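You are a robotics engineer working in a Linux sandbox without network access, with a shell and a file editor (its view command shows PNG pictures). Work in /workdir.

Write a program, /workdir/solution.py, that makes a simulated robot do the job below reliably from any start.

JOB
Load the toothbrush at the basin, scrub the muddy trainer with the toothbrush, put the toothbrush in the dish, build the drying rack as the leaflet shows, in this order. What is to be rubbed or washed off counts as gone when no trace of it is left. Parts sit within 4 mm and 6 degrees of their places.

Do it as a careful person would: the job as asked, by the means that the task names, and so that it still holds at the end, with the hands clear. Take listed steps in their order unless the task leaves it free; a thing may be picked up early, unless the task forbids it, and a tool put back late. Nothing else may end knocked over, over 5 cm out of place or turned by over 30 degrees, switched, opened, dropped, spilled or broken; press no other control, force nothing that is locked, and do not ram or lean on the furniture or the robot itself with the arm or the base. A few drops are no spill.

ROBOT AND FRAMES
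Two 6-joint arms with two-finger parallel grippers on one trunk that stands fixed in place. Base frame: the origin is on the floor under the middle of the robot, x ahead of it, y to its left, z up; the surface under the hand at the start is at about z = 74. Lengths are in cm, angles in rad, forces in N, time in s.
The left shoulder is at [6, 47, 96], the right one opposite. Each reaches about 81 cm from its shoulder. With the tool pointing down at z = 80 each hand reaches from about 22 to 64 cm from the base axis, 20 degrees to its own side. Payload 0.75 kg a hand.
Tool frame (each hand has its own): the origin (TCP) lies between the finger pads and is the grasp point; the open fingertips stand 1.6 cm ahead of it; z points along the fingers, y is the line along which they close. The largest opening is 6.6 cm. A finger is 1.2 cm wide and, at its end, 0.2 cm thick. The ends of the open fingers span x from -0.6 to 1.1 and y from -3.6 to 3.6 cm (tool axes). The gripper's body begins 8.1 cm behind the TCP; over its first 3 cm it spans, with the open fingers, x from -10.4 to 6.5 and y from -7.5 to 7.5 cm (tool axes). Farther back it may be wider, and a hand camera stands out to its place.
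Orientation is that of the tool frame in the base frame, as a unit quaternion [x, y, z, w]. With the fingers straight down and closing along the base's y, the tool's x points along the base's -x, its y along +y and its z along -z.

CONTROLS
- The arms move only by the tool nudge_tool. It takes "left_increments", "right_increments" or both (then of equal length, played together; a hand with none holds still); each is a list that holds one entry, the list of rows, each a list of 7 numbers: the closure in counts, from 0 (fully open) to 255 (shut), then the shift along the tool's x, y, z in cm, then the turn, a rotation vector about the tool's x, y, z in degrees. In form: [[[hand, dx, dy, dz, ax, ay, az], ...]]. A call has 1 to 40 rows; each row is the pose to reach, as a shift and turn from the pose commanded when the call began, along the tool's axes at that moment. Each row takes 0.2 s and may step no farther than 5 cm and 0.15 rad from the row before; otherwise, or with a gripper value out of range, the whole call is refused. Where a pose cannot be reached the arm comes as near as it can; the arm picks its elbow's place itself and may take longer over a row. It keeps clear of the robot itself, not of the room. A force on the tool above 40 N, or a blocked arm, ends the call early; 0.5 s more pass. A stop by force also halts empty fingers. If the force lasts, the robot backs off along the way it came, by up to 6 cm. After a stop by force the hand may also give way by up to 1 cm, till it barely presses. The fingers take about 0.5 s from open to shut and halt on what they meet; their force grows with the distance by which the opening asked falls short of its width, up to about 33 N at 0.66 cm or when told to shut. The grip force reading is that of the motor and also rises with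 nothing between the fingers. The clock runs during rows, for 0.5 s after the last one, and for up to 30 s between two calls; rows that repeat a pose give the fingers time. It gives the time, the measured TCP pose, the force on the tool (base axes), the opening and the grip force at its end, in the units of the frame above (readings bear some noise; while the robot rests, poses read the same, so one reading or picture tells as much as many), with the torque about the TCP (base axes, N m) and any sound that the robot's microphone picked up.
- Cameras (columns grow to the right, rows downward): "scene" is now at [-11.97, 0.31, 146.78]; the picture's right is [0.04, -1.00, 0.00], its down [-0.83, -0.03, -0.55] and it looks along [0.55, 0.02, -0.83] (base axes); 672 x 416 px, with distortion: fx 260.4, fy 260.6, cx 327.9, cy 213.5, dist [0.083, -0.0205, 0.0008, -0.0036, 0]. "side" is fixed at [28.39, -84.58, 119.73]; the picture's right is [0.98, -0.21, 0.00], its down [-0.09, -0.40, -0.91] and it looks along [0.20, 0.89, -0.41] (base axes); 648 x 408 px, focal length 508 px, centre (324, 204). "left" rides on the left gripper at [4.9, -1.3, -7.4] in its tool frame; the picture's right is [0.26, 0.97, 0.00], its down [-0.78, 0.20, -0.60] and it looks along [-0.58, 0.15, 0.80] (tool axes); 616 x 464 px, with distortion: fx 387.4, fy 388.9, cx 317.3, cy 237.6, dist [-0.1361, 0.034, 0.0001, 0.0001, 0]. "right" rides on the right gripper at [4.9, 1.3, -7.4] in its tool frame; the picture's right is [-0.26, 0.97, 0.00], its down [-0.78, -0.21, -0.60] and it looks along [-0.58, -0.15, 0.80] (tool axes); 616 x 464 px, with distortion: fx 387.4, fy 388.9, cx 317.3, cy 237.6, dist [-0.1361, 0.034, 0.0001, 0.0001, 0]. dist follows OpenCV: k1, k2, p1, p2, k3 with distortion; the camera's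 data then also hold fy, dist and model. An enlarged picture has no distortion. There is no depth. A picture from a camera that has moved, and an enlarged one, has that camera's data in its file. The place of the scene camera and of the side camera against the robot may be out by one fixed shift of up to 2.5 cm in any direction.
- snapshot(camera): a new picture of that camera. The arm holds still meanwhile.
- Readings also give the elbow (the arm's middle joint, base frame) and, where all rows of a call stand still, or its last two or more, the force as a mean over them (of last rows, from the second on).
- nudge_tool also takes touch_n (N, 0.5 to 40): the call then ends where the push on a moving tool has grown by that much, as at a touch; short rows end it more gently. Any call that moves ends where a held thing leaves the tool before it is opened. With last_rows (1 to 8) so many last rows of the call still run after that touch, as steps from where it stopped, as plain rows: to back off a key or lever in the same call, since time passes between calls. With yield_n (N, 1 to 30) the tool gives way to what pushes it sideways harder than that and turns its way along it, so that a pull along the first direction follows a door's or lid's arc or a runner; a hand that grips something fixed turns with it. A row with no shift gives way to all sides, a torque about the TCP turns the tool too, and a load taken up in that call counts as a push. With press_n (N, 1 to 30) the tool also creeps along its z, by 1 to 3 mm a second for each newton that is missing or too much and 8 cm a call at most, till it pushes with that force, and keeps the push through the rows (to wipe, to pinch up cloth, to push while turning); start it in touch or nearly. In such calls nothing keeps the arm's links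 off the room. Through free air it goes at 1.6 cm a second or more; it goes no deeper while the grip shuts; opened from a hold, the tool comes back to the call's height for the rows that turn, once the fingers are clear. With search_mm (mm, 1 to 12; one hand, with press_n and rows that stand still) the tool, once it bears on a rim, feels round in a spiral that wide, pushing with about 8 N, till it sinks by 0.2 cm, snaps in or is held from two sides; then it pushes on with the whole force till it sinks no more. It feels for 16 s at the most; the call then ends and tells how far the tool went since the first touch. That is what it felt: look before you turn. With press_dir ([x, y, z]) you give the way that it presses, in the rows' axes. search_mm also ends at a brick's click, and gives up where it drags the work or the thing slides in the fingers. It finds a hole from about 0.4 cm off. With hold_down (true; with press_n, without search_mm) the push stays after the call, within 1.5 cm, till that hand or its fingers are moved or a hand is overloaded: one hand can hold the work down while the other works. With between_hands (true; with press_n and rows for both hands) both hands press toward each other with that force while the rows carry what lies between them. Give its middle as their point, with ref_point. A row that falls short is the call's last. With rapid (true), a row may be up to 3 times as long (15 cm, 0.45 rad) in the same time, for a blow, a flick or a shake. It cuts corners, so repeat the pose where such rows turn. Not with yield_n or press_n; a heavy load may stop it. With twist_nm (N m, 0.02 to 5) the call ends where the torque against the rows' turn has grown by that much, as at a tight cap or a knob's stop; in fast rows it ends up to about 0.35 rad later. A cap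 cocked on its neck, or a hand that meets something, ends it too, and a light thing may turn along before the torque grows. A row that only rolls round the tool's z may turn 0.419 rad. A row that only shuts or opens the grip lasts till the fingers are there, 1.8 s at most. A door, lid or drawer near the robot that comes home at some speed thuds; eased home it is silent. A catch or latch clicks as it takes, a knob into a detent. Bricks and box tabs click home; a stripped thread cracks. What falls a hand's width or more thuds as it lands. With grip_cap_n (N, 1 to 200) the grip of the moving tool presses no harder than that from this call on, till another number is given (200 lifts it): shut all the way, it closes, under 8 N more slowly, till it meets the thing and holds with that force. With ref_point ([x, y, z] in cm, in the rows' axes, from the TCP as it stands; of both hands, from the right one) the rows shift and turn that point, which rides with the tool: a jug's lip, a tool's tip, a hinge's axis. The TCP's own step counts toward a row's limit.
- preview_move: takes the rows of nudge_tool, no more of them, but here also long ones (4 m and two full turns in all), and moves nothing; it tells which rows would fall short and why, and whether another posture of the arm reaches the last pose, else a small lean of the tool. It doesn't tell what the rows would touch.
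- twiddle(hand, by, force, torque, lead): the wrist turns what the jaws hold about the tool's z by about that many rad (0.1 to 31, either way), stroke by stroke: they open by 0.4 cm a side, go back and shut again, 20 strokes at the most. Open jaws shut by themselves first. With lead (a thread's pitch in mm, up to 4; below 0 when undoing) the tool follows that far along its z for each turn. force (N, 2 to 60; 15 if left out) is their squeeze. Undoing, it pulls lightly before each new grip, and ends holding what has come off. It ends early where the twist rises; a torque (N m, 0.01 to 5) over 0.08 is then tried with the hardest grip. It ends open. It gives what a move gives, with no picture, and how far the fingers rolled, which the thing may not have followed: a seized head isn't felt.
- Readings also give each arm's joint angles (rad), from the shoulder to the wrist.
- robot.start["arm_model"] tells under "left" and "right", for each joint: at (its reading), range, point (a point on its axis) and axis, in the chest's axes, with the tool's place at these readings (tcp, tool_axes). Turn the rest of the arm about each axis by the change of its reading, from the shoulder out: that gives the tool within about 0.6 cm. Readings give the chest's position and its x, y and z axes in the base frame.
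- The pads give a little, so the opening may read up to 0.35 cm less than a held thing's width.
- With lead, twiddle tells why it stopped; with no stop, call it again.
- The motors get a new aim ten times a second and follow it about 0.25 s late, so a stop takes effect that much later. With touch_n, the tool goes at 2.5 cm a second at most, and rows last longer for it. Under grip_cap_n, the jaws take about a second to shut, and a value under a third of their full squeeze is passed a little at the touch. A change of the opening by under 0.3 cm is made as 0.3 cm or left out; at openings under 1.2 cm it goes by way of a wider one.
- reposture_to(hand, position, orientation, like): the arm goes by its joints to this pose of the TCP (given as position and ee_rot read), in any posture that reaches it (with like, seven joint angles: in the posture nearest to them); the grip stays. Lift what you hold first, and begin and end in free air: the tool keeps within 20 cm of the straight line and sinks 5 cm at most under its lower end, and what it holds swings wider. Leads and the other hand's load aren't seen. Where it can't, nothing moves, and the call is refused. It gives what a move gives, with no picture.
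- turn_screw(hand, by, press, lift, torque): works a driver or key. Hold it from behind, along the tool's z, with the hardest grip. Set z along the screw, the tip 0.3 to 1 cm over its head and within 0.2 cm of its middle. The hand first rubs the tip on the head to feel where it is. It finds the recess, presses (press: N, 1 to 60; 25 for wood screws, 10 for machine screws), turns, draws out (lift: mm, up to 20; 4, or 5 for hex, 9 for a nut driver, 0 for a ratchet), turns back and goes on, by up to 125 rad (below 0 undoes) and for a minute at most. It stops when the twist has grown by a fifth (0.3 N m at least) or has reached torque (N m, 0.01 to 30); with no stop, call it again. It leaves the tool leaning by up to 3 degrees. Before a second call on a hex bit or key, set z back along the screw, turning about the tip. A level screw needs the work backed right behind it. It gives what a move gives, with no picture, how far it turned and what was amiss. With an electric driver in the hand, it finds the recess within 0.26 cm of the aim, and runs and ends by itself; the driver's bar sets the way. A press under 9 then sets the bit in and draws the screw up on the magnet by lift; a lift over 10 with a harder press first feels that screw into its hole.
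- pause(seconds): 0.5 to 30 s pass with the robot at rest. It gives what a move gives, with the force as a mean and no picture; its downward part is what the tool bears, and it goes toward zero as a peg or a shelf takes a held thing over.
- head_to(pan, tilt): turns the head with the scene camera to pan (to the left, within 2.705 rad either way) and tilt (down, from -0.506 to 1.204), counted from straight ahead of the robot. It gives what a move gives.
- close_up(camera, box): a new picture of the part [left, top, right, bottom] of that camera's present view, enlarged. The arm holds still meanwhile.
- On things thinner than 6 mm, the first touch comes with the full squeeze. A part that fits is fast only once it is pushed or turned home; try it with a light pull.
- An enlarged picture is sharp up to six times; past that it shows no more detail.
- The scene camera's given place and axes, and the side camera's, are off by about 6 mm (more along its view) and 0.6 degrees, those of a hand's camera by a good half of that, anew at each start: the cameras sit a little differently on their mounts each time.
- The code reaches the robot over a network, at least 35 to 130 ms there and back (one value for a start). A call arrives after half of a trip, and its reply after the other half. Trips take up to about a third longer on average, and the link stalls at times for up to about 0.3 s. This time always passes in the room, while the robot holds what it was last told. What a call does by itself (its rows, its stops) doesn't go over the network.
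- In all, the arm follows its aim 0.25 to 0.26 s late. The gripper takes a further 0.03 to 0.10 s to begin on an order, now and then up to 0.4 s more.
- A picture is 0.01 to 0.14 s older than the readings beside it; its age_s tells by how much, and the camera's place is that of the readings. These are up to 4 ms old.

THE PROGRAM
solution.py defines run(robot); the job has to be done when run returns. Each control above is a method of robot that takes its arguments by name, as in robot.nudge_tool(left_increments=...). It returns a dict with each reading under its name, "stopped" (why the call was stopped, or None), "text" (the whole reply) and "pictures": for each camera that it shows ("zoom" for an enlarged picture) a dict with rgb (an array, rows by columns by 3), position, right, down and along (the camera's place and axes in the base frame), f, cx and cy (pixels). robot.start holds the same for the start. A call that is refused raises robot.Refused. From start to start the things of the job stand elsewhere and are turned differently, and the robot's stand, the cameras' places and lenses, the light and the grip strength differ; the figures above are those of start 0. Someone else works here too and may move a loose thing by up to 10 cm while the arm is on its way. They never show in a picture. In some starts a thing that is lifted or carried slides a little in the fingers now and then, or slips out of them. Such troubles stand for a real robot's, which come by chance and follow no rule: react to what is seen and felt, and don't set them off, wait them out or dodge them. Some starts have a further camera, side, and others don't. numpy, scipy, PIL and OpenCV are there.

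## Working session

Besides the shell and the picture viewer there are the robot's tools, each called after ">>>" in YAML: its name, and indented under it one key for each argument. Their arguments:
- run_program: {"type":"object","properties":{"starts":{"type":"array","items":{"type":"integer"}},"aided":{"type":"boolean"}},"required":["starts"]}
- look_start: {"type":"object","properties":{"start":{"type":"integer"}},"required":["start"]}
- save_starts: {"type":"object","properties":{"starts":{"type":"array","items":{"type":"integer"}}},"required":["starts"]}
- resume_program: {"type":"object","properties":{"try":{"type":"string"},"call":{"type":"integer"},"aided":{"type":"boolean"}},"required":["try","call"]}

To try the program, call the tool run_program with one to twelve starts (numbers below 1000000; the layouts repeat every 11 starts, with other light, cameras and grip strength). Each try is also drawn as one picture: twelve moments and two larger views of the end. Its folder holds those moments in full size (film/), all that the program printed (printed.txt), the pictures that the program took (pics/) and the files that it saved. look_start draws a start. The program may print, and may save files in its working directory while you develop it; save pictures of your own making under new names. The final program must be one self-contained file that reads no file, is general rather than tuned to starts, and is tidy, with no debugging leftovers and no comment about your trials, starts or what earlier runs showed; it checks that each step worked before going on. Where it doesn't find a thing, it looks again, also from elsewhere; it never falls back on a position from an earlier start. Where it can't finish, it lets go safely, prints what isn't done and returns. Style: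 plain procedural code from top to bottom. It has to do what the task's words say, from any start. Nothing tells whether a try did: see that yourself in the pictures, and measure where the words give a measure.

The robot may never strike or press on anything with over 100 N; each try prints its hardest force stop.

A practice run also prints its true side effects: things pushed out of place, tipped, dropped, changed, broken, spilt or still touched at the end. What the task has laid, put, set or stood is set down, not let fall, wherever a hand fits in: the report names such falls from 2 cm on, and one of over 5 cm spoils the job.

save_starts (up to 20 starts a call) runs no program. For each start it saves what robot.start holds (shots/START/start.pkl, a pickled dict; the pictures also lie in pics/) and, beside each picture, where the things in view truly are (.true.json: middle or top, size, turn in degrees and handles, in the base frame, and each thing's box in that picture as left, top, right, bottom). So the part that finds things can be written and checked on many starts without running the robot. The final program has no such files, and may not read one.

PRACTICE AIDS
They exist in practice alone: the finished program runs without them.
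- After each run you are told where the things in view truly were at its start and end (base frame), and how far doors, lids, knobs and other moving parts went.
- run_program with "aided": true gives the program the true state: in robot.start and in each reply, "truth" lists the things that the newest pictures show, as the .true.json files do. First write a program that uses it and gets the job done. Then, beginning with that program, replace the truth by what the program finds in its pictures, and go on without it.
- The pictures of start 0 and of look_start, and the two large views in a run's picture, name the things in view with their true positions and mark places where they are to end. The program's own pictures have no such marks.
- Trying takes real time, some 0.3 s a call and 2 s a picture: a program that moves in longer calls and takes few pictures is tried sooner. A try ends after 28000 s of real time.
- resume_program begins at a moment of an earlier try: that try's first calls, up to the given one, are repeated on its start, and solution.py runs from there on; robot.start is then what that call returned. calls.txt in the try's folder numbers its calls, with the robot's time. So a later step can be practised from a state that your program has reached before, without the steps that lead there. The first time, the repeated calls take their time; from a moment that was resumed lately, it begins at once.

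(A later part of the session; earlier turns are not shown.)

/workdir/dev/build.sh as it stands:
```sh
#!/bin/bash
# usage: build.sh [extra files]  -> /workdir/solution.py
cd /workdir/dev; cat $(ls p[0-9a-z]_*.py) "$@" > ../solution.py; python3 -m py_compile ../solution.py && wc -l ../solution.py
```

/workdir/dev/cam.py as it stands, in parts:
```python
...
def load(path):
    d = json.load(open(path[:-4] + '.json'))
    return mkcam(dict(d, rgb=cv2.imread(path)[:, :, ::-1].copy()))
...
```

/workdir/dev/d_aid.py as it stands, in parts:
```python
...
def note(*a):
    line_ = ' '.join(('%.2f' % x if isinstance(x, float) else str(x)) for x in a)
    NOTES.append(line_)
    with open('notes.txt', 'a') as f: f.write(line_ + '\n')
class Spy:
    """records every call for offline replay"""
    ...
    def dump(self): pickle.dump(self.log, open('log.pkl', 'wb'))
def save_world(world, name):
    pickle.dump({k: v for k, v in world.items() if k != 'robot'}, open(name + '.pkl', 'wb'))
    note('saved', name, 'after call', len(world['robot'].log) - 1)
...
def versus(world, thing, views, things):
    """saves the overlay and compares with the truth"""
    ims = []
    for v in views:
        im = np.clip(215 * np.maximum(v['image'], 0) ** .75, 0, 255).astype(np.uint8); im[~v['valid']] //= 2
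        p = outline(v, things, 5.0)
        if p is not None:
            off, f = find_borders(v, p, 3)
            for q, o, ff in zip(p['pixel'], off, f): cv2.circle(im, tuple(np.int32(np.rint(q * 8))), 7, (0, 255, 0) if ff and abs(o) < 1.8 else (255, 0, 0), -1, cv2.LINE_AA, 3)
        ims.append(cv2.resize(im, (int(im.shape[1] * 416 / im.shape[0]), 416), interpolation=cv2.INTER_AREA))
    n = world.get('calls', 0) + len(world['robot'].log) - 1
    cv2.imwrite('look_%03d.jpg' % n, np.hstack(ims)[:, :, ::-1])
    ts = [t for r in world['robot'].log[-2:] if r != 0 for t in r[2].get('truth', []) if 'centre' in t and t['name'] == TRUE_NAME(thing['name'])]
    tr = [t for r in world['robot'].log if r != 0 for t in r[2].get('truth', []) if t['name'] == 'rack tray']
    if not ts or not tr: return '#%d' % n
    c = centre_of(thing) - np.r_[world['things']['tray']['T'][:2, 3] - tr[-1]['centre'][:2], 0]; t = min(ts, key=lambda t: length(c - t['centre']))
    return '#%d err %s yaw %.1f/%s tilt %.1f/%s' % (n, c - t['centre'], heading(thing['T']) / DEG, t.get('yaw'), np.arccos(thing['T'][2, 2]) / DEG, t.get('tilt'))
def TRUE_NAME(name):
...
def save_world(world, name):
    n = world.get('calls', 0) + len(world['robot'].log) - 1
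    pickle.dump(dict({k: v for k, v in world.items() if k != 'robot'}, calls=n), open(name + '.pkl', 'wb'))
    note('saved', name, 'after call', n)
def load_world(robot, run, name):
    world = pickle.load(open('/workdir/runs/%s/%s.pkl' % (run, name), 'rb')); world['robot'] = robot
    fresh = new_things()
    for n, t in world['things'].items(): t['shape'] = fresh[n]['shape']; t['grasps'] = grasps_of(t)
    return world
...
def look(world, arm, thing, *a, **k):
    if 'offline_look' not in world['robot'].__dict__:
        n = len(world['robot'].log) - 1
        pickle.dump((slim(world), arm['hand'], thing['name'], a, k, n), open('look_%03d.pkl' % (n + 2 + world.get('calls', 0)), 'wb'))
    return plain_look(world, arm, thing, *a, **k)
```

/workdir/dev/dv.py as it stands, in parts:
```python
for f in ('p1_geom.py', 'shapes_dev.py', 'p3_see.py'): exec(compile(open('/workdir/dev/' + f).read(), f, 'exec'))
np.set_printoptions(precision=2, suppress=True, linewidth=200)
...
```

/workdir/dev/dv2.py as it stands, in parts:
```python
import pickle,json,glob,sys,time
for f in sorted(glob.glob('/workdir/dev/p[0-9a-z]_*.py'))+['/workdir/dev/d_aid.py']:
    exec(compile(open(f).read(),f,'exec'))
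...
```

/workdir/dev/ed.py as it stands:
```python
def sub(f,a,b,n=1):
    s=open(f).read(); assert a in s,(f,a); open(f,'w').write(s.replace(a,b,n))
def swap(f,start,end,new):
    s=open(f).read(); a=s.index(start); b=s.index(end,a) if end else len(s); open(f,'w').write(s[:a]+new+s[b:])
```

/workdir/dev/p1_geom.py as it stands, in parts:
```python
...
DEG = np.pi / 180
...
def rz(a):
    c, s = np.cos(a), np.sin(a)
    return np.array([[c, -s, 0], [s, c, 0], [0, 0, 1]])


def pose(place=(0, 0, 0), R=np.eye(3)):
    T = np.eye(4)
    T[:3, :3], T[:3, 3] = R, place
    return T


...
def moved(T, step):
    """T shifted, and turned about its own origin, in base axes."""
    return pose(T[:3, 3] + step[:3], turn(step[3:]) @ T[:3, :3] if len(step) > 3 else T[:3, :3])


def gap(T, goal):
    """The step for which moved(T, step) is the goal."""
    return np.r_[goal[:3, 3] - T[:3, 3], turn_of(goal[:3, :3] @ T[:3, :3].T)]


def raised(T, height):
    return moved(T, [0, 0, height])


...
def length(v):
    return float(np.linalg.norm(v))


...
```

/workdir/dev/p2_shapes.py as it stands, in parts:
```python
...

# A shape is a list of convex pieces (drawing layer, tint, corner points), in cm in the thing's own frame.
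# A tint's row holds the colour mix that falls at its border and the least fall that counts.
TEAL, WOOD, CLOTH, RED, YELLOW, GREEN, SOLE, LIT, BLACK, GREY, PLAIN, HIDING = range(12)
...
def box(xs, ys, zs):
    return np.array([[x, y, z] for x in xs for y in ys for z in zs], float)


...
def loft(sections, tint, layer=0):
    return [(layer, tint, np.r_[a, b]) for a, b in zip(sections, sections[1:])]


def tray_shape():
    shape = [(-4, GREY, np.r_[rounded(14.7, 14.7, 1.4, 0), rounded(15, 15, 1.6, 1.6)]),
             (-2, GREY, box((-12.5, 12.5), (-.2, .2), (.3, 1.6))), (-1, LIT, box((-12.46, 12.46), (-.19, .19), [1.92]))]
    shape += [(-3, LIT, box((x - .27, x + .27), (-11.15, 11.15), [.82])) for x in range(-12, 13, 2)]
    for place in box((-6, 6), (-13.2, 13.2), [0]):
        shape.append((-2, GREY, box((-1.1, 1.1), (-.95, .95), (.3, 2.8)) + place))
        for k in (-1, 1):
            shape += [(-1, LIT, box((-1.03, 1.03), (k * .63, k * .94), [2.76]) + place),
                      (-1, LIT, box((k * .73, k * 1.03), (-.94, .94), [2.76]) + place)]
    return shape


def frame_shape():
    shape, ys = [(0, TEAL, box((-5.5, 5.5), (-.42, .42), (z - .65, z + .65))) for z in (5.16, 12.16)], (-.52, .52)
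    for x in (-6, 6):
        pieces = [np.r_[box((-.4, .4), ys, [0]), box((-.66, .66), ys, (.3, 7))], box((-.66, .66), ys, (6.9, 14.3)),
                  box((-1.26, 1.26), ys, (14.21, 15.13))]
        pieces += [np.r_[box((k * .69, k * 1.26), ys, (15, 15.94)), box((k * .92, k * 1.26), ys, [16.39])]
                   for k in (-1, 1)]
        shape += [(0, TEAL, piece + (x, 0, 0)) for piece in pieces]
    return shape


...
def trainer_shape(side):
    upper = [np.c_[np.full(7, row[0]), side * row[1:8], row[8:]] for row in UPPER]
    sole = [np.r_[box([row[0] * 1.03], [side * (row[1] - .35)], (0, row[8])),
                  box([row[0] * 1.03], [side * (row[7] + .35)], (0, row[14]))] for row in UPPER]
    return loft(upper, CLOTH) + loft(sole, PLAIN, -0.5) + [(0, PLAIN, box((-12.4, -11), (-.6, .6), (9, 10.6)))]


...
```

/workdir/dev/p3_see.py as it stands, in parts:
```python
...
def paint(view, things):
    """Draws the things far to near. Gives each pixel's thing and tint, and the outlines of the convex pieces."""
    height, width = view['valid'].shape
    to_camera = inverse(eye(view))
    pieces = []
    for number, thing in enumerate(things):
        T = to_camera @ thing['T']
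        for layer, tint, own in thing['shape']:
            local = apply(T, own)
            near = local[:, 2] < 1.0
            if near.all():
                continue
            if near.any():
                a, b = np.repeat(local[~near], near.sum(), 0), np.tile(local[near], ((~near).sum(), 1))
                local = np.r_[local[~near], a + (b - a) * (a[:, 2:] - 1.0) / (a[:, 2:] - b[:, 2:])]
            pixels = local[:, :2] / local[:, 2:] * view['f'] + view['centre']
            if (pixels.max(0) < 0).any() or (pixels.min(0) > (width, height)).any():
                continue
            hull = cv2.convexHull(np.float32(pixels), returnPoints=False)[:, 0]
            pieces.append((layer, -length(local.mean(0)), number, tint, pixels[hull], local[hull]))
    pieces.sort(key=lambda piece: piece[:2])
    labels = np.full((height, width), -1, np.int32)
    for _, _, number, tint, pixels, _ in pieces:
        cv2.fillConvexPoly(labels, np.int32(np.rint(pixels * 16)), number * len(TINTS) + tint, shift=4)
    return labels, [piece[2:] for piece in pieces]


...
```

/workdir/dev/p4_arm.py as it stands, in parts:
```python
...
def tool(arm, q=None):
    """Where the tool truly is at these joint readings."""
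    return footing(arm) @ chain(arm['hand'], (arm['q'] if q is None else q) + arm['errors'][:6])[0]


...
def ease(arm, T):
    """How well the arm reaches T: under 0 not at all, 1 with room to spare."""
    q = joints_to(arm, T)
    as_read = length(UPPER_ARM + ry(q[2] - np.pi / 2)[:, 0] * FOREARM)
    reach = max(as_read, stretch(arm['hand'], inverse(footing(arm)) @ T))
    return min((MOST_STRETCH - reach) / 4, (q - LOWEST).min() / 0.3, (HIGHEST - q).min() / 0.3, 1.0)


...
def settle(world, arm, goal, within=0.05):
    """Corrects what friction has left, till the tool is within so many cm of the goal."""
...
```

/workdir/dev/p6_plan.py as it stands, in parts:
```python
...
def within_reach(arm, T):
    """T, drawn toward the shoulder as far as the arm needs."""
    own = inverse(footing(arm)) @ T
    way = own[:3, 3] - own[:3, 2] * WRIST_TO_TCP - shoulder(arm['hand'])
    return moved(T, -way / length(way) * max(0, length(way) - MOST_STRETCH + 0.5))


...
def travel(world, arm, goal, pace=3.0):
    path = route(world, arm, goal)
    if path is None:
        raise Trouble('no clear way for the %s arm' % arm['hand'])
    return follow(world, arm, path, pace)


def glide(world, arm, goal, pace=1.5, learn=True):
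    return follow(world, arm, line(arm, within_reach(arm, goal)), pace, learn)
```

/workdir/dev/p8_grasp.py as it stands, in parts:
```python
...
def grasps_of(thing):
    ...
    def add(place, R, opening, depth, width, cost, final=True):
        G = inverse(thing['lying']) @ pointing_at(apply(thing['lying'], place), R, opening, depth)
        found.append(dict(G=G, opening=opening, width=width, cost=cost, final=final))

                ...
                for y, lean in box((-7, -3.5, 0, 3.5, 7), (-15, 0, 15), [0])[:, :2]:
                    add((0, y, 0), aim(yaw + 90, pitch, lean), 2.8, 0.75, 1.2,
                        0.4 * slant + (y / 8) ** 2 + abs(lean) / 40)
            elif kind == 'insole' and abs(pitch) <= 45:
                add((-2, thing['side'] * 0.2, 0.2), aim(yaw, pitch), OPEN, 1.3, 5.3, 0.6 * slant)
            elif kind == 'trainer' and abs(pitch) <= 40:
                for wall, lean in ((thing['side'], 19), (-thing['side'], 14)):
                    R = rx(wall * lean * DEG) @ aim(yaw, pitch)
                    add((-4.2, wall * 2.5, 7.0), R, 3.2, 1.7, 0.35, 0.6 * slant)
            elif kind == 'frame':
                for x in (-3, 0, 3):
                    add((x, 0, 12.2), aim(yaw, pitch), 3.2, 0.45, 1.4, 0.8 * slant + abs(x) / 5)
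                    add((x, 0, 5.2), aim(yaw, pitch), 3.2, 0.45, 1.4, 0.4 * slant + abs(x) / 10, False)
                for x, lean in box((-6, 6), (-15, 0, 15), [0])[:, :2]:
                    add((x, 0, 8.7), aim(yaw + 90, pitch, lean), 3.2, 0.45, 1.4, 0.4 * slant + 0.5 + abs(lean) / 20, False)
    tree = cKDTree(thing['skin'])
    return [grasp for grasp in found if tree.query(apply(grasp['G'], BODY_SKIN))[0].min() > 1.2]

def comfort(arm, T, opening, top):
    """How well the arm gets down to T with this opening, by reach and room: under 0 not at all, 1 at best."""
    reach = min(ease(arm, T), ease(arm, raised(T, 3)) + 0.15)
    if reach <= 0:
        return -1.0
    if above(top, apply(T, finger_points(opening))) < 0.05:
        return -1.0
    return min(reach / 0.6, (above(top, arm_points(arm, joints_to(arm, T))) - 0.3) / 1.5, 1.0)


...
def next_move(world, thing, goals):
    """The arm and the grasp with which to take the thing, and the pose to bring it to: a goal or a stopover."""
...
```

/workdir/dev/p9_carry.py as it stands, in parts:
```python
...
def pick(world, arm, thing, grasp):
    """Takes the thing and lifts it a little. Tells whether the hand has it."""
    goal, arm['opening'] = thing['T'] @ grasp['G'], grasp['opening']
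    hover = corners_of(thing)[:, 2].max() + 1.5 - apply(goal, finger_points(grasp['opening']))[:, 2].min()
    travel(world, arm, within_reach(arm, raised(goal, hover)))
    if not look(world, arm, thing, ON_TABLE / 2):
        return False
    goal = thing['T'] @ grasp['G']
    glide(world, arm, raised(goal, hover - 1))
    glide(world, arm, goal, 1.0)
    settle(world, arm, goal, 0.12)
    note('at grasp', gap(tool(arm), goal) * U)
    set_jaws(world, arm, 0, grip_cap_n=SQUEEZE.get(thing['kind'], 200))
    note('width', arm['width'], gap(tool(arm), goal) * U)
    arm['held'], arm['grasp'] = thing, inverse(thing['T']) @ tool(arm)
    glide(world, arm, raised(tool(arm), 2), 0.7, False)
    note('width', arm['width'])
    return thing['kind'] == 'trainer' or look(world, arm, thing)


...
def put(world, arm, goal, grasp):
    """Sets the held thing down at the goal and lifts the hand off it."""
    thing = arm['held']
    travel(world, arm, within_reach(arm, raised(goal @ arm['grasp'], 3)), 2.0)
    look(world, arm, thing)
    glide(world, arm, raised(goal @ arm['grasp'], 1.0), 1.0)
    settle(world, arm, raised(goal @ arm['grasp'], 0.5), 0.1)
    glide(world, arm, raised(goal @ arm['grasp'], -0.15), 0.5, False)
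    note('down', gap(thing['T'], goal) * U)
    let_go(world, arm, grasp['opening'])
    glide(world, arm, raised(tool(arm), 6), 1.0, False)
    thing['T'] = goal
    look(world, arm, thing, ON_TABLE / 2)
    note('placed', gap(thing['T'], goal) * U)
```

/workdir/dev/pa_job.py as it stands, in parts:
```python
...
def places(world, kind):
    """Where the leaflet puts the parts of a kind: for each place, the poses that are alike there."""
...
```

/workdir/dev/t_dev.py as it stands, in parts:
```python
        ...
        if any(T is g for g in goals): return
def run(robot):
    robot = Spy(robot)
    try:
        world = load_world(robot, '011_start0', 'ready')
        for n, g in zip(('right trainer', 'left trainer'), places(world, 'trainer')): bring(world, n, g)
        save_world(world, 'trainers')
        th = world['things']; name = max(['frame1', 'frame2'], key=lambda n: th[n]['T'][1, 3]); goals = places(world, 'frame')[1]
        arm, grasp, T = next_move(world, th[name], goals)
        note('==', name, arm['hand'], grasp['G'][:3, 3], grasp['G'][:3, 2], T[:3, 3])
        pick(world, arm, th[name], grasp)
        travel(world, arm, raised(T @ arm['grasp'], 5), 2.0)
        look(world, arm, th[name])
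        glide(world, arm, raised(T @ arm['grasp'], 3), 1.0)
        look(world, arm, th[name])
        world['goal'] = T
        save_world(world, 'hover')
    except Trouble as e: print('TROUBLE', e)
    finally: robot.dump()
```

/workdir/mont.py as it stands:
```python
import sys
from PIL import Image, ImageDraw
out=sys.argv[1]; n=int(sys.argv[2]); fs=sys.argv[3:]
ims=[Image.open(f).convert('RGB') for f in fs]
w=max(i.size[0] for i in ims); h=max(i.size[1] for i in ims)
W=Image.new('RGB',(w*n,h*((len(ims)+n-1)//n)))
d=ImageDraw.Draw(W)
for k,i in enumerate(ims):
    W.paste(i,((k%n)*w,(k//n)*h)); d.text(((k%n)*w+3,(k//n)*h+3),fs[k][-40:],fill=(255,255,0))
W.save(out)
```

View /workdir/m.png

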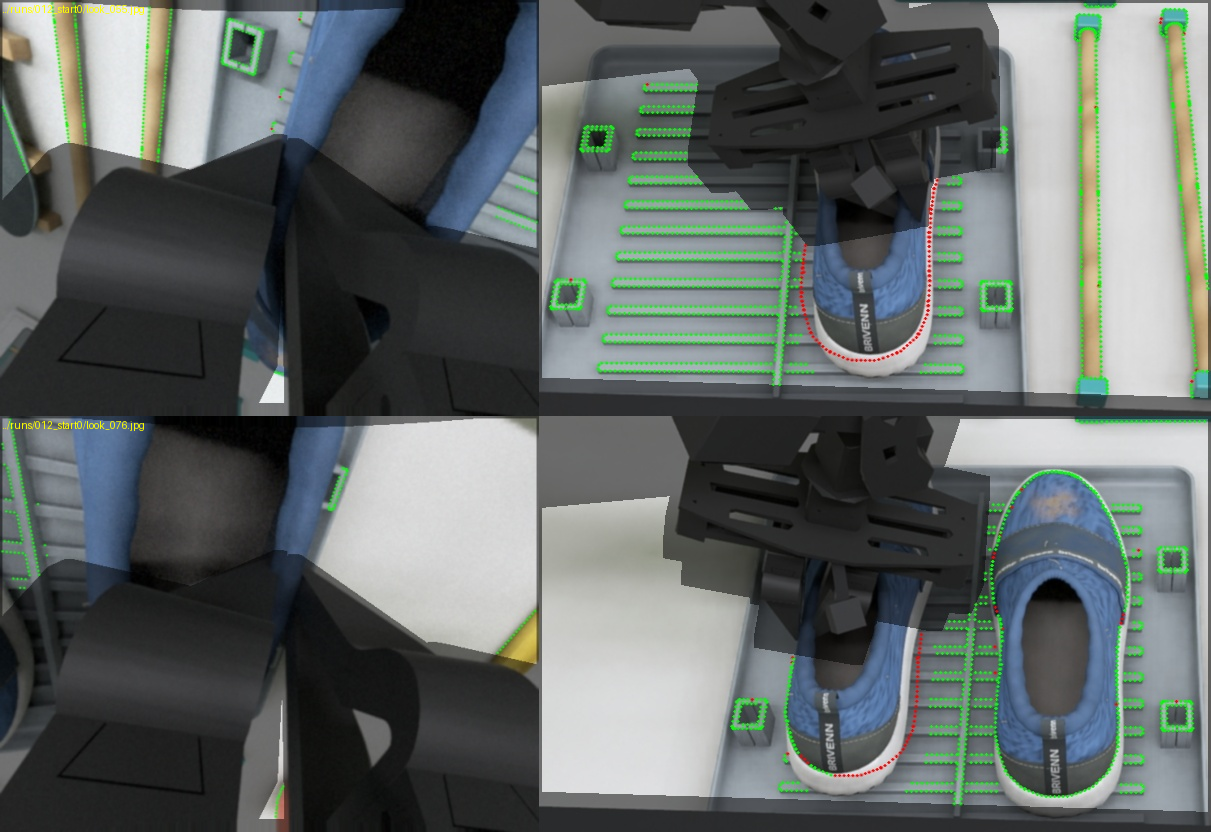

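```bash
cd /workdir/dev; python3 - <<'EOF'
from ed import *
sub('p8_grasp.py',"add((-4.2, wall * 2.5, 7.0), R, 3.2, 1.7, 0.35, 0.6 * slant)","add((-5.2, wall * 2.5, 7.0), R, 2.3, 1.3, 0.35, 0.6 * slant)")
sub('p8_grasp.py',"def comfort(","""def backed(T, distance):
    \"\"\"T drawn up between the open fingers' planes; drawn straight back where the fingers lie over each other.\"\"\"
    way = np.array([0, 0, 1]) - T[:3, 1] * T[2, 1] if abs(T[2, 1]) < 0.7 else -T[:3, 2]
    return moved(T, way / length(way) * distance)


def comfort(""")
sub('p8_grasp.py',"ease(arm, raised(T, 3)) + 0.15","ease(arm, backed(T, 3)) + 0.15")
sub('p9_carry.py',"within_reach(arm, raised(goal, hover))","within_reach(arm, backed(goal, hover))")
sub('p9_carry.py',"raised(goal, hover - 1)","backed(goal, hover - 1)")
sub('p9_carry.py',"raised(tool(arm), 6), 1.0","backed(tool(arm), 6), 1.0")
sub('d_aid.py',"np.arccos(thing['T'][2, 2])","np.arccos(min(thing['T'][2, 2], 1))")
swap('t_dev.py','def run',None,'''def run(robot):
    robot = Spy(robot)
    try:
        world = load_world(robot, '012_start0', 'hover'); arm = world['arms']['left']; thing = arm['held']
        put(world, arm, world['goal'], dict(opening=3.2))
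        goals = places(world, 'frame')[1]
        arm, grasp, T = next_move(world, thing, goals)
        note('==', arm['hand'], grasp['G'][:3, 3], grasp['G'][:3, 2], T[:3, 3])
        pick(world, arm, thing, grasp)
        travel(world, arm, raised(T @ arm['grasp'], 5), 2.0)
        look(world, arm, thing)
        glide(world, arm, raised(T @ arm['grasp'], 3), 1.0)
        look(world, arm, thing)
        world['goal'] = T
        save_world(world, 'hover')
    except Trouble as e: print('TROUBLE', e)
    finally: robot.dump()
''')
EOF
./build.sh d_aid.py t_dev.py
```

```text
1444 ../solution.py
```

>>> resume_program:
  try: "012_start0"
  call: 103
  aided: true

```text
start 0: the program ran to its end; ended at 173 s after 31 calls; force stops 3, the hardest at 40 N; side effects: dry frame0 is still touched; picture: runs/013_start0/film.png
truly, at the start (base frame, cm): toothbrush middle [51.9, 53.9, 76.0], turned 5.0 degrees; basin middle [67.3, 40.6, 77.0], turned -162.0 degrees; muddy trainer middle [35.5, 33.7, 79.3], turned 3.0 degrees; dish top [34.3, 61.7, 74.4], turned -88.0 degrees; rack tray middle [33.9, 10.9, 75.4], turned -89.0 degrees; side frame middle [63.0, 18.8, 74.6], turned 88.0 degrees; cross rail middle [37.3, -8.7, 74.9], turned -2.0 degrees; side frame middle [61.8, -2.9, 74.6], turned 92.0 degrees; cross rail middle [38.0, -15.4, 74.9], turned 0.0 degrees; washed trainer middle [35.0, 45.5, 79.3], turned 0.0 degrees; left washed insole middle [35.8, -23.7, 75.8], turned 1.0 degrees; right washed insole middle [36.0, -35.5, 75.8], turned 1.0 degrees; insole ball middle [44.9, -23.7, 75.8], turned to -0.0 degrees (shut -50.0, open 65.0); insole toe middle [50.2, -24.0, 75.8], turned to 0.0 degrees (shut -50.0, open 65.0); brush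 rest middle [50.0, 53.7, 75.1], turned -85.0 degrees; insole rest middle [42.4, -29.5, 74.8], turned -89.0 degrees
truly, at the end (base frame, cm): toothbrush middle [51.9, 53.9, 76.0], turned 5.0 degrees; basin middle [67.3, 40.6, 77.0], turned -162.0 degrees; muddy trainer middle [34.4, 5.1, 80.2], turned 3.0 degrees; dish top [34.3, 61.7, 74.4], turned -88.0 degrees; rack tray middle [33.9, 10.9, 75.4], turned -89.0 degrees; side frame middle [33.6, 24.1, 85.9], turned 92.0 degrees; cross rail middle [37.3, -8.7, 74.9], turned -2.0 degrees; side frame middle [61.8, -2.9, 74.6], turned 92.0 degrees; cross rail middle [38.0, -15.4, 74.9], turned 0.0 degrees; washed trainer middle [34.1, 16.8, 80.2], turned 2.0 degrees; left washed insole middle [35.8, -23.7, 75.8], turned 1.0 degrees; right washed insole middle [36.0, -35.5, 75.8], turned 1.0 degrees; brush rest middle [50.0, 53.7, 75.1], turned -85.0 degrees; dish middle [34.3, 61.7, 74.8], turned -88.0 degrees
truly, parts that move: insole ball turns from -50 (shut) to 65 (open) degrees: -0 at the start, -0 to -0 on the way, -0 at the end; insole toe turns from -50 (shut) to 65 (open) degrees: 0 at the start, 0 to 0 on the way, 0 at the end; insole ball turns from -50 (shut) to 65 (open) degrees: -0 at the start, -0 to -0 on the way, -0 at the end; insole ball turns from -50 (shut) to 65 (open) degrees: -0 at the start, -0 to -0 on the way, -0 at the end
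```

```bash
cd /workdir/runs/013_start0; cut -c1-230 notes.txt;  python3 ../../mont.py /workdir/m.png 1 $(ls look_*.jpg | tail -3)
```

```text
look frame1 hand [-0.03  0.03  0.1  -0.05  0.01 -0.06] thing [ 0.03  0.    0.05 -0.01  0.03 -0.06] 1.00 2379 #106 err [-0.03  0.08  0.04] yaw -90.1/-80.0 tilt 89.9/90
down [-0.12  0.11 -0.05  0.11  0.02  0.26]
look frame1 hand [-0.02 -0.11 -0.03 -0.18  0.16 -0.06] thing [ 0.12 -0.07  0.    0.   -0.   -0.24] 0.98 2820 #118 err [-0.01  0.01 -0.  ] yaw -90.2/0.0 tilt 90.0/90
placed [-0.12  0.07 -0.   -0.    0.    0.24]
move frame1 -0.00
== left [ 0.    1.15 12.2 ] [ 0. -1. -0.] [33.47 23.35 74.4 ]
look frame1 hand [ 0.03  0.01 -0.08 -0.12 -0.01  0.14] thing [-0.02 -0.03  0.    0.    0.   -0.09] 0.99 2520 #121 err [-0.03 -0.01  0.  ] yaw -90.3/0.0 tilt 90.0/90
at grasp [ 0.05 -0.05  0.07 -0.   -0.24  0.02]
width 1.29 [-0.04 -0.06  0.09 -0.17 -0.34  0.26]
width 1.29
look frame1 hand [ 0.    0.02  0.04 -0.06 -0.04  0.06] thing [-0.   -0.04 -0.06 -0.15  0.52 -0.01] 0.99 1720 #128 err [-0.08  0.04 -0.04] yaw -90.6/-11.0 tilt 89.3/90
look frame1 hand [ 0.05 -0.11  0.05  0.09  0.05  0.06] thing [ 0.05 -0.1   0.04  0.39  0.27 -0.32] 0.92 2084 #131 err [ 0.03  0.08 -0.08] yaw 1.0/91.0 tilt 0.7/1
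look frame1 hand [ 0.02 -0.05  0.03 -0.04  0.03  0.04] thing [-0.01  0.    0.01  0.01  0.07  0.03] 0.93 1976 #134 err [ 0.05  0.01 -0.08] yaw 1.7/92.0 tilt 0.1/0
saved hover after call 134
```

View /workdir/m.png

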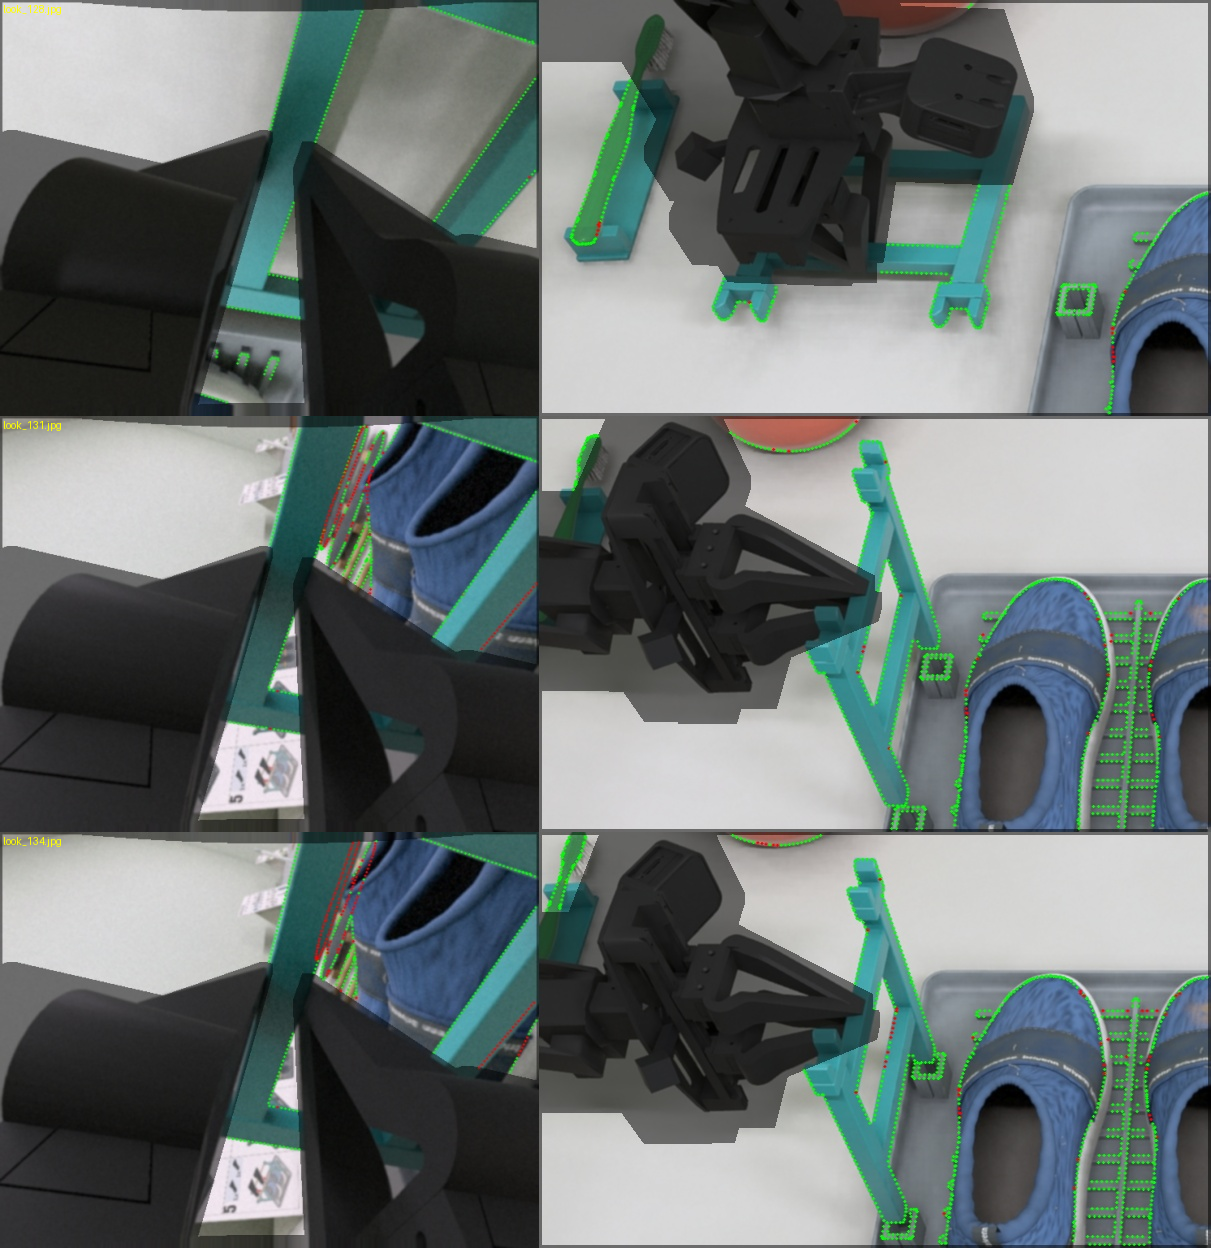

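```bash
cd /workdir/dev; python3 - <<'EOF'
from ed import *
sub('p3_see.py',"pieces.append((layer, -length(local.mean(0)), number,","pieces.append((int(layer), 8 * layer - length(local.mean(0)), number,")
sub('p2_shapes.py',"# A shape is a list of convex pieces (drawing layer, tint, corner points), in cm in the thing's own frame.\n","# A shape is a list of convex pieces (layer, tint, corner points), in cm in the thing's own frame.\n# Higher layers are drawn over lower ones; a fraction of a layer counts as being a little nearer.\n")
sub('p2_shapes.py',"loft(sole, PLAIN, -0.5)","loft(sole, PLAIN, -0.9)")
swap('t_dev.py','def run',None,'''def force(world, arm): return np.array(world['robot'].last[arm['hand'] + '_force'])
def run(robot):
    robot = Spy(robot)
    try:
        world = load_world(robot, '013_start0', 'hover'); arm = world['arms']['left']; thing = arm['held']; T = world['goal']
        for k in range(2):
            settle(world, arm, raised(T @ arm['grasp'], 2.7), 0.04); note('settled', gap(thing['T'], T) * U)
            look(world, arm, thing); note('seen', gap(thing['T'], T) * U)
        save_world(world, 'aligned')
        for h in (2.0, 1.2, 0.4, -0.2, -0.8):
            glide(world, arm, raised(T @ arm['grasp'], h), 0.4, False); note(h, gap(thing['T'], T) * U, force(world, arm))
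            look(world, arm, thing); note('seen', gap(thing['T'], T) * U)
    except Trouble as e: print('TROUBLE', e)
    finally: robot.dump()
''')
EOF
./build.sh d_aid.py t_dev.py
```

```text
1442 ../solution.py
```

>>> resume_program:
  try: "013_start0"
  call: 134
  aided: true

```text
start 0: the program ran to its end; ended at 193 s after 28 calls; force stops 0; side effects: dry frame0 is still touched; picture: runs/014_start0/film.png
truly, at the start (base frame, cm): toothbrush middle [51.9, 53.9, 76.0], turned 5.0 degrees; basin middle [67.3, 40.6, 77.0], turned -162.0 degrees; muddy trainer middle [35.5, 33.7, 79.3], turned 3.0 degrees; dish top [34.3, 61.7, 74.4], turned -88.0 degrees; rack tray middle [33.9, 10.9, 75.4], turned -89.0 degrees; side frame middle [63.0, 18.8, 74.6], turned 88.0 degrees; cross rail middle [37.3, -8.7, 74.9], turned -2.0 degrees; side frame middle [61.8, -2.9, 74.6], turned 92.0 degrees; cross rail middle [38.0, -15.4, 74.9], turned 0.0 degrees; washed trainer middle [35.0, 45.5, 79.3], turned 0.0 degrees; left washed insole middle [35.8, -23.7, 75.8], turned 1.0 degrees; right washed insole middle [36.0, -35.5, 75.8], turned 1.0 degrees; insole ball middle [44.9, -23.7, 75.8], turned to -0.0 degrees (shut -50.0, open 65.0); insole toe middle [50.2, -24.0, 75.8], turned to 0.0 degrees (shut -50.0, open 65.0); brush rest middle [50.0, 53.7, 75.1], turned -85.0 degrees; insole rest middle [42.4, -29.5, 74.8], turned -89.0 degrees
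truly, at the end (base frame, cm): toothbrush middle [51.9, 53.9, 76.0], turned 5.0 degrees; basin middle [67.3, 40.6, 77.0], turned -162.0 degrees; muddy trainer middle [34.4, 5.1, 80.2], turned 3.0 degrees; dish top [34.3, 61.7, 74.4], turned -88.0 degrees; rack tray middle [33.9, 10.9, 75.4], turned -89.0 degrees; side frame middle [33.6, 24.1, 82.6], turned 91.0 degrees; cross rail middle [37.3, -8.7, 74.9], turned -2.0 degrees; side frame middle [61.8, -2.9, 74.6], turned 92.0 degrees; cross rail middle [38.0, -15.4, 74.9], turned 0.0 degrees; washed trainer middle [34.1, 16.8, 80.2], turned 2.0 degrees; left washed insole middle [35.8, -23.7, 75.8], turned 1.0 degrees; right washed insole middle [36.0, -35.5, 75.8], turned 1.0 degrees; brush rest middle [50.0, 53.7, 75.1], turned -85.0 degrees; dish middle [34.3, 61.7, 74.8], turned -88.0 degrees
truly, parts that move: insole ball turns from -50 (shut) to 65 (open) degrees: -0 at the start, -0 to -0 on the way, -0 at the end; insole toe turns from -50 (shut) to 65 (open) degrees: 0 at the start, 0 to 0 on the way, 0 at the end
```

```bash
cd /workdir/runs/014_start0; cut -c1-230 notes.txt | sed 's/look frame1 //';  python3 ../../mont.py /workdir/m.png 1 $(ls look_*.jpg | sed -n '2p;4p')
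```

```text
settled [-0.1  -0.04 -2.86  0.01  0.17 -0.05]
hand [-0.02 -0.03  0.02  0.11  0.09 -0.01] thing [-0.02 -0.02 -0.02 -0.05 -0.07 -0.03] 0.92 2132 #142 err [ 0.09  0.03 -0.1 ] yaw 1.6/92.0 tilt 0.2/1
seen [-0.08 -0.02 -2.85  0.05  0.24 -0.02]
settled [ 0.01 -0.02 -2.71 -0.03  0.01  0.02]
hand [ 0.01 -0.02  0.09  0.01  0.03  0.04] thing [ 0.02 -0.01  0.06 -0.1   0.02  0.  ] 0.91 2133 #147 err [ 0.05  0.01 -0.08] yaw 1.5/92.0 tilt 0.1/0
seen [-0.01 -0.01 -2.77  0.07 -0.01  0.02]
saved aligned after call 147
2.00 [ 0.01 -0.03 -1.86 -0.08  0.25  0.04] [-4.   0.6  4.9]
hand [ 0.03 -0.03  0.06  0.13  0.02  0.01] thing [ 0.06 -0.09  0.   -0.42 -0.25  0.1 ] 0.92 2148 #150 err [ 0.12 -0.02  0.01] yaw 1.6/92.0 tilt 0.6/1
seen [-0.05  0.06 -1.86  0.33  0.5  -0.06]
1.20 [-0.05  0.09 -1.2   0.23  0.08 -0.09] [-3.6 -0.2  5. ]
hand [-0.02 -0.04  0.05  0.13  0.02 -0.03] thing [-0.01 -0.02 -0.01 -0.07 -0.11 -0.11] 0.87 2128 #153 err [ 0.06  0.02 -0.06] yaw 1.5/91.0 tilt 0.4/0
seen [-0.05  0.11 -1.19  0.3   0.2   0.02]
0.40 [-0.09  0.04 -0.37  0.08  0.11  0.19] [-1.2  0.8  3.3]
hand [-0.03 -0.06  0.08  0.08  0.03  0.07] thing [-0.04 -0.04  0.03 -0.12  0.13  0.14] 0.87 2112 #156 err [-0.01  0.04 -0.05] yaw 1.5/91.0 tilt 0.2/0
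seen [-0.05  0.08 -0.4   0.19 -0.02  0.05]
-0.20 [-0.02  0.07  0.03  0.22 -0.11 -0.11] [-4.6 -0.4  8.8]
hand [-0.04 -0.06  0.1   0.05  0.02  0.1 ] thing [-0.03 -0.03  0.04 -0.14  0.06 -0.11] 0.85 2102 #159 err [ 0.06  0.04 -0.04] yaw 1.6/92.0 tilt 0.4/0
seen [ 0.01  0.11 -0.01  0.37 -0.16 -0.  ]
-0.80 [-0.08  0.28 -0.03  1.4   0.09  0.14] [-8.1  1.1 20.4]
hand [-0.04 -0.06  0.05  0.07  0.02  0.09] thing [-0.08  0.16 -0.02  0.77  0.37  0.05] 0.85 2115 #162 err [-0.02 -0.04  0.07] yaw 1.5/91.0 tilt 0.7/0
seen [ 0.    0.13 -0.02  0.63 -0.28  0.09]
```

View /workdir/m.png

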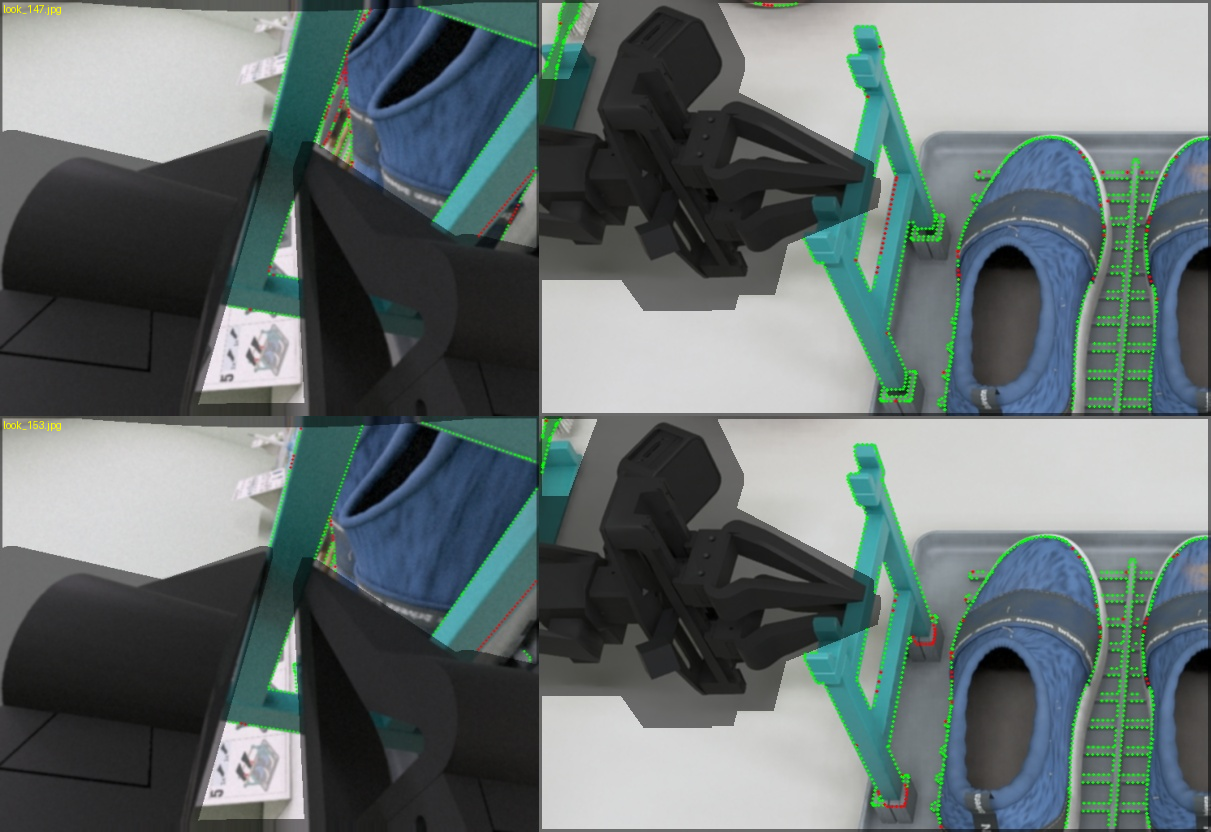

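```bash
cd /workdir/dev; python3 - <<'EOF'
from ed import *
sub('p2_shapes.py',"shape.append((-2, GREY, box((-1.1, 1.1)","shape.append((0, GREY, box((-1.1, 1.1)")
sub('p2_shapes.py',"[(-1, LIT, box((-1.03, 1.03), (k * .63","[(0, LIT, box((-1.03, 1.03), (k * .63")
sub('p2_shapes.py',"(-1, LIT, box((k * .73, k * 1.03)","(0, LIT, box((k * .73, k * 1.03)")
sub('p2_shapes.py',"""        pieces = [np.r_[box((-.4, .4), ys, [0]), box((-.66, .66), ys, (.3, 7))], box((-.66, .66), ys, (6.9, 14.3)),
                  box((-1.26, 1.26), ys, (14.21, 15.13))]""","""        pieces = [box((-.66, .66), ys, zs) for zs in ((2.4, 7), (6.9, 14.3))] + [
            np.r_[box((-.4, .4), ys, [0]), box((-.66, .66), ys, (.3, 2.45))], box((-1.26, 1.26), ys, (14.21, 15.13))]""")
sub('p2_shapes.py',"shape.append((0, GREY, box((-1.1, 1.1), (-.95, .95), (.3, 2.8)) + place))","shape.append((0.05, GREY, box((-1.1, 1.1), (-.95, .95), (.3, 2.8)) + place))")
swap('t_dev.py','def run',None,'''def run(robot):
    robot = Spy(robot)
    try:
        world = load_world(robot, '014_start0', 'aligned'); arm = world['arms']['left']; thing = arm['held']; T = world['goal']
        for dx, dy, da in ((0, .1, 0), (0, -.1, 0), (0, .2, 0), (0, -.2, 0), (0, .3, 0), (0, -.3, 0), (.2, 0, 0), (-.2, 0, 0), (.35, 0, 0), (-.35, 0, 0), (0, 0, 2)):
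            G = T @ pose([dx, dy, 0], rz(da * DEG)) @ arm['grasp']
            settle(world, arm, raised(G, 2.75), 0.04); a = gap(T, thing['T']) * U
            glide(world, arm, raised(G, 1.7), 0.4, False); note(dx, dy, da, 'from', a, 'to', gap(T, thing['T']) * U, force(world, arm))
            glide(world, arm, raised(G, 3.2), 0.5, False)
        look(world, arm, thing)
    except Trouble as e: print('TROUBLE', e)
    finally: robot.dump()
''')
EOF
./build.sh d_aid.py t_dev.py
```

```text
1441 ../solution.py
```

>>> resume_program:
  try: "014_start0"
  call: 147

```text
start 0: the program ran to its end; ended at 276 s after 84 calls; force stops 0; side effects: dry frame0 is still touched; picture: runs/015_start0/film.png
truly, at the start (base frame, cm): toothbrush middle [51.9, 53.9, 76.0], turned 5.0 degrees; basin middle [67.3, 40.6, 77.0], turned -162.0 degrees; muddy trainer middle [35.5, 33.7, 79.3], turned 3.0 degrees; dish top [34.3, 61.7, 74.4], turned -88.0 degrees; rack tray middle [33.9, 10.9, 75.4], turned -89.0 degrees; side frame middle [63.0, 18.8, 74.6], turned 88.0 degrees; cross rail middle [37.3, -8.7, 74.9], turned -2.0 degrees; side frame middle [61.8, -2.9, 74.6], turned 92.0 degrees; cross rail middle [38.0, -15.4, 74.9], turned 0.0 degrees; washed trainer middle [35.0, 45.5, 79.3], turned 0.0 degrees; left washed insole middle [35.8, -23.7, 75.8], turned 1.0 degrees; right washed insole middle [36.0, -35.5, 75.8], turned 1.0 degrees; insole ball middle [44.9, -23.7, 75.8], turned to -0.0 degrees (shut -50.0, open 65.0); insole toe middle [50.2, -24.0, 75.8], turned to 0.0 degrees (shut -50.0, open 65.0); brush rest middle [50.0, 53.7, 75.1], turned -85.0 degrees; insole rest middle [42.4, -29.5, 74.8], turned -89.0 degrees
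truly, at the end (base frame, cm): toothbrush middle [51.9, 53.9, 76.0], turned 5.0 degrees; basin middle [67.3, 40.6, 77.0], turned -162.0 degrees; muddy trainer middle [34.4, 5.1, 80.2], turned 3.0 degrees; dish top [34.3, 61.7, 74.4], turned -88.0 degrees; rack tray middle [33.9, 10.8, 75.4], turned -89.0 degrees; side frame middle [33.3, 24.2, 85.8], turned 93.0 degrees; cross rail middle [37.3, -8.7, 74.9], turned -2.0 degrees; side frame middle [61.8, -2.9, 74.6], turned 92.0 degrees; cross rail middle [38.0, -15.4, 74.9], turned 0.0 degrees; washed trainer middle [34.1, 16.8, 80.2], turned 2.0 degrees; left washed insole middle [35.8, -23.7, 75.8], turned 1.0 degrees; right washed insole middle [36.0, -35.5, 75.8], turned 1.0 degrees; brush rest middle [50.0, 53.7, 75.1], turned -85.0 degrees; dish middle [34.3, 61.7, 74.8], turned -88.0 degrees
truly, parts that move: insole ball turns from -50 (shut) to 65 (open) degrees: -0 at the start, -0 to -0 on the way, -0 at the end; insole toe turns from -50 (shut) to 65 (open) degrees: 0 at the start, 0 to 0 on the way, 0 at the end
```

```bash
cd /workdir/runs/015_start0; cut -c1-230 notes.txt | sed 's/look frame1 //'
```

```text
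0 0.10 0 from [ 0.    0.04  2.58 -0.02  0.09 -0.04] to [ 0.1   0.    1.77 -0.11  0.08 -0.33] [-5.9 -1.8  5.3]
0 -0.10 0 from [ 0.1  -0.02  2.71  0.07 -0.02  0.26] to [ 0.04 -0.1   1.71 -0.03  0.02  0.15] [-5.4  0.7  5.5]
0 0.20 0 from [-0.04  0.03  2.8  -0.31  0.13 -0.06] to [ 0.21  0.16  2.36 -0.72 -0.09 -0.18] [-9.1  1.3 17.5]
0 -0.20 0 from [ 0.   -0.22  2.74  0.06 -0.06 -0.11] to [ 0.16 -0.15  1.88 -0.23 -0.13  0.03] [-5.8 -0.9  4. ]
0 0.30 0 from [-0.08  0.24  2.75 -0.03  0.1  -0.08] to [ 0.17  0.16  2.36 -0.71  0.03  0.21] [-7.5  0.7 14.8]
0 -0.30 0 from [ 0.04 -0.27  2.74  0.06 -0.02  0.04] to [ 0.08 -0.2   1.82  0.01 -0.33 -0.11] [-4.5 -1.1  4.9]
0.20 0 0 from [ 0.2   0.03  2.78 -0.09  0.19  0.04] to [ 0.06 -0.    1.66 -0.17  0.03 -0.03] [-5.1  0.5  5.6]
-0.20 0 0 from [-0.32 -0.06  2.74  0.06  0.22 -0.07] to [-0.19 -0.28  2.37 -0.88 -0.01 -0.09] [-6.8  0.  13.5]
0.35 0 0 from [ 0.31 -0.01  2.77 -0.07  0.07 -0.19] to [ 0.48 -0.12  2.37 -0.85  0.   -0.38] [-4.7  0.7 12.7]
-0.35 0 0 from [-0.4  -0.05  2.73  0.07 -0.01  0.05] to [-0.32 -0.08  2.36 -0.94 -0.05 -0.09] [-9.2 -0.1 15.3]
0 0 2 from [0.   0.05 2.76 0.04 0.07 2.02] to [ 0.   -0.27  2.21 -0.77 -0.8   1.76] [-7.5  3.5 13.5]
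hand [ 0.04 -0.04  0.05  0.07  0.05  0.05] thing [ 0.11  0.32 -0.    1.45 -0.39 -0.2 ] 0.91 2073 #231
```

```bash
cd /workdir/dev; python3 - <<'EOF'
import pickle
log=pickle.load(open('../runs/014_start0/log.pkl','rb'))
n=[r for a,k,r in log if a=='nudge_tool']
print(n[-1].keys()); print(n[-1]['text'][:1500])
for r in n:
    if any(w in r['text'] for w in ('click','thud','heard','icrophone')): print(r['time'],r['text'][-300:])
EOF
```

```text
dict_keys(['stopped', 'text', 'time', 'left_position', 'left_ee_rot', 'left_force', 'left_ft_torque', 'left_gripper_width', 'left_grip_force', 'left_joint angles', 'left_elbow', 'right_position', 'right_ee_rot', 'right_force', 'right_ft_torque', 'right_gripper_width', 'right_grip_force', 'right_joint angles', 'right_elbow', "left joints allow a turn about the tool's z of", 'chest position', 'chest axes', 'head pan, tilt', 'stops so far', 'truth', 'pictures'])
time: 192.8
left_position: [36.13, 25.92, 88.36]
left_ee_rot: [0.01, -0.671, 0.74, -0.043]
left_force: [-8.1, 1.1, 20.4]
left_ft_torque: [0.32, 0.23, 0.04]
left_gripper_width: 1.29
left_grip_force: 33.6
left_joint angles: [0.044, 0.667, 0.0, 2.292, 1.702, 1.648, -1.433]
left_elbow: [29.21, 46.02, 115.9]
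right_position: [27.26, -62.08, 107.33]
right_ee_rot: [-0.001, 1.0, 0.005, -0.011]
right_force: [-0.6, -0.9, -0.5]
right_ft_torque: [0.03, 0.01, 0.0]
right_gripper_width: 6.61
right_grip_force: 0.1
right_joint angles: [-0.614, -0.307, 0.0, 1.848, -0.003, 1.627, -0.616]
right_elbow: [3.19, -44.99, 126.39]
left joints allow a turn about the tool's z of: [1.571, -4.363]
chest position: [-0.04, -0.01, 96.0]
chest axes: [[1.0, 0.0, 0.0003], [0.0, 1.0, 0.0001], [-0.0003, -0.0001, 1.0]]
head pan, tilt: [0.035, 0.988]
stops so far: 3, the hardest at 40 N
```

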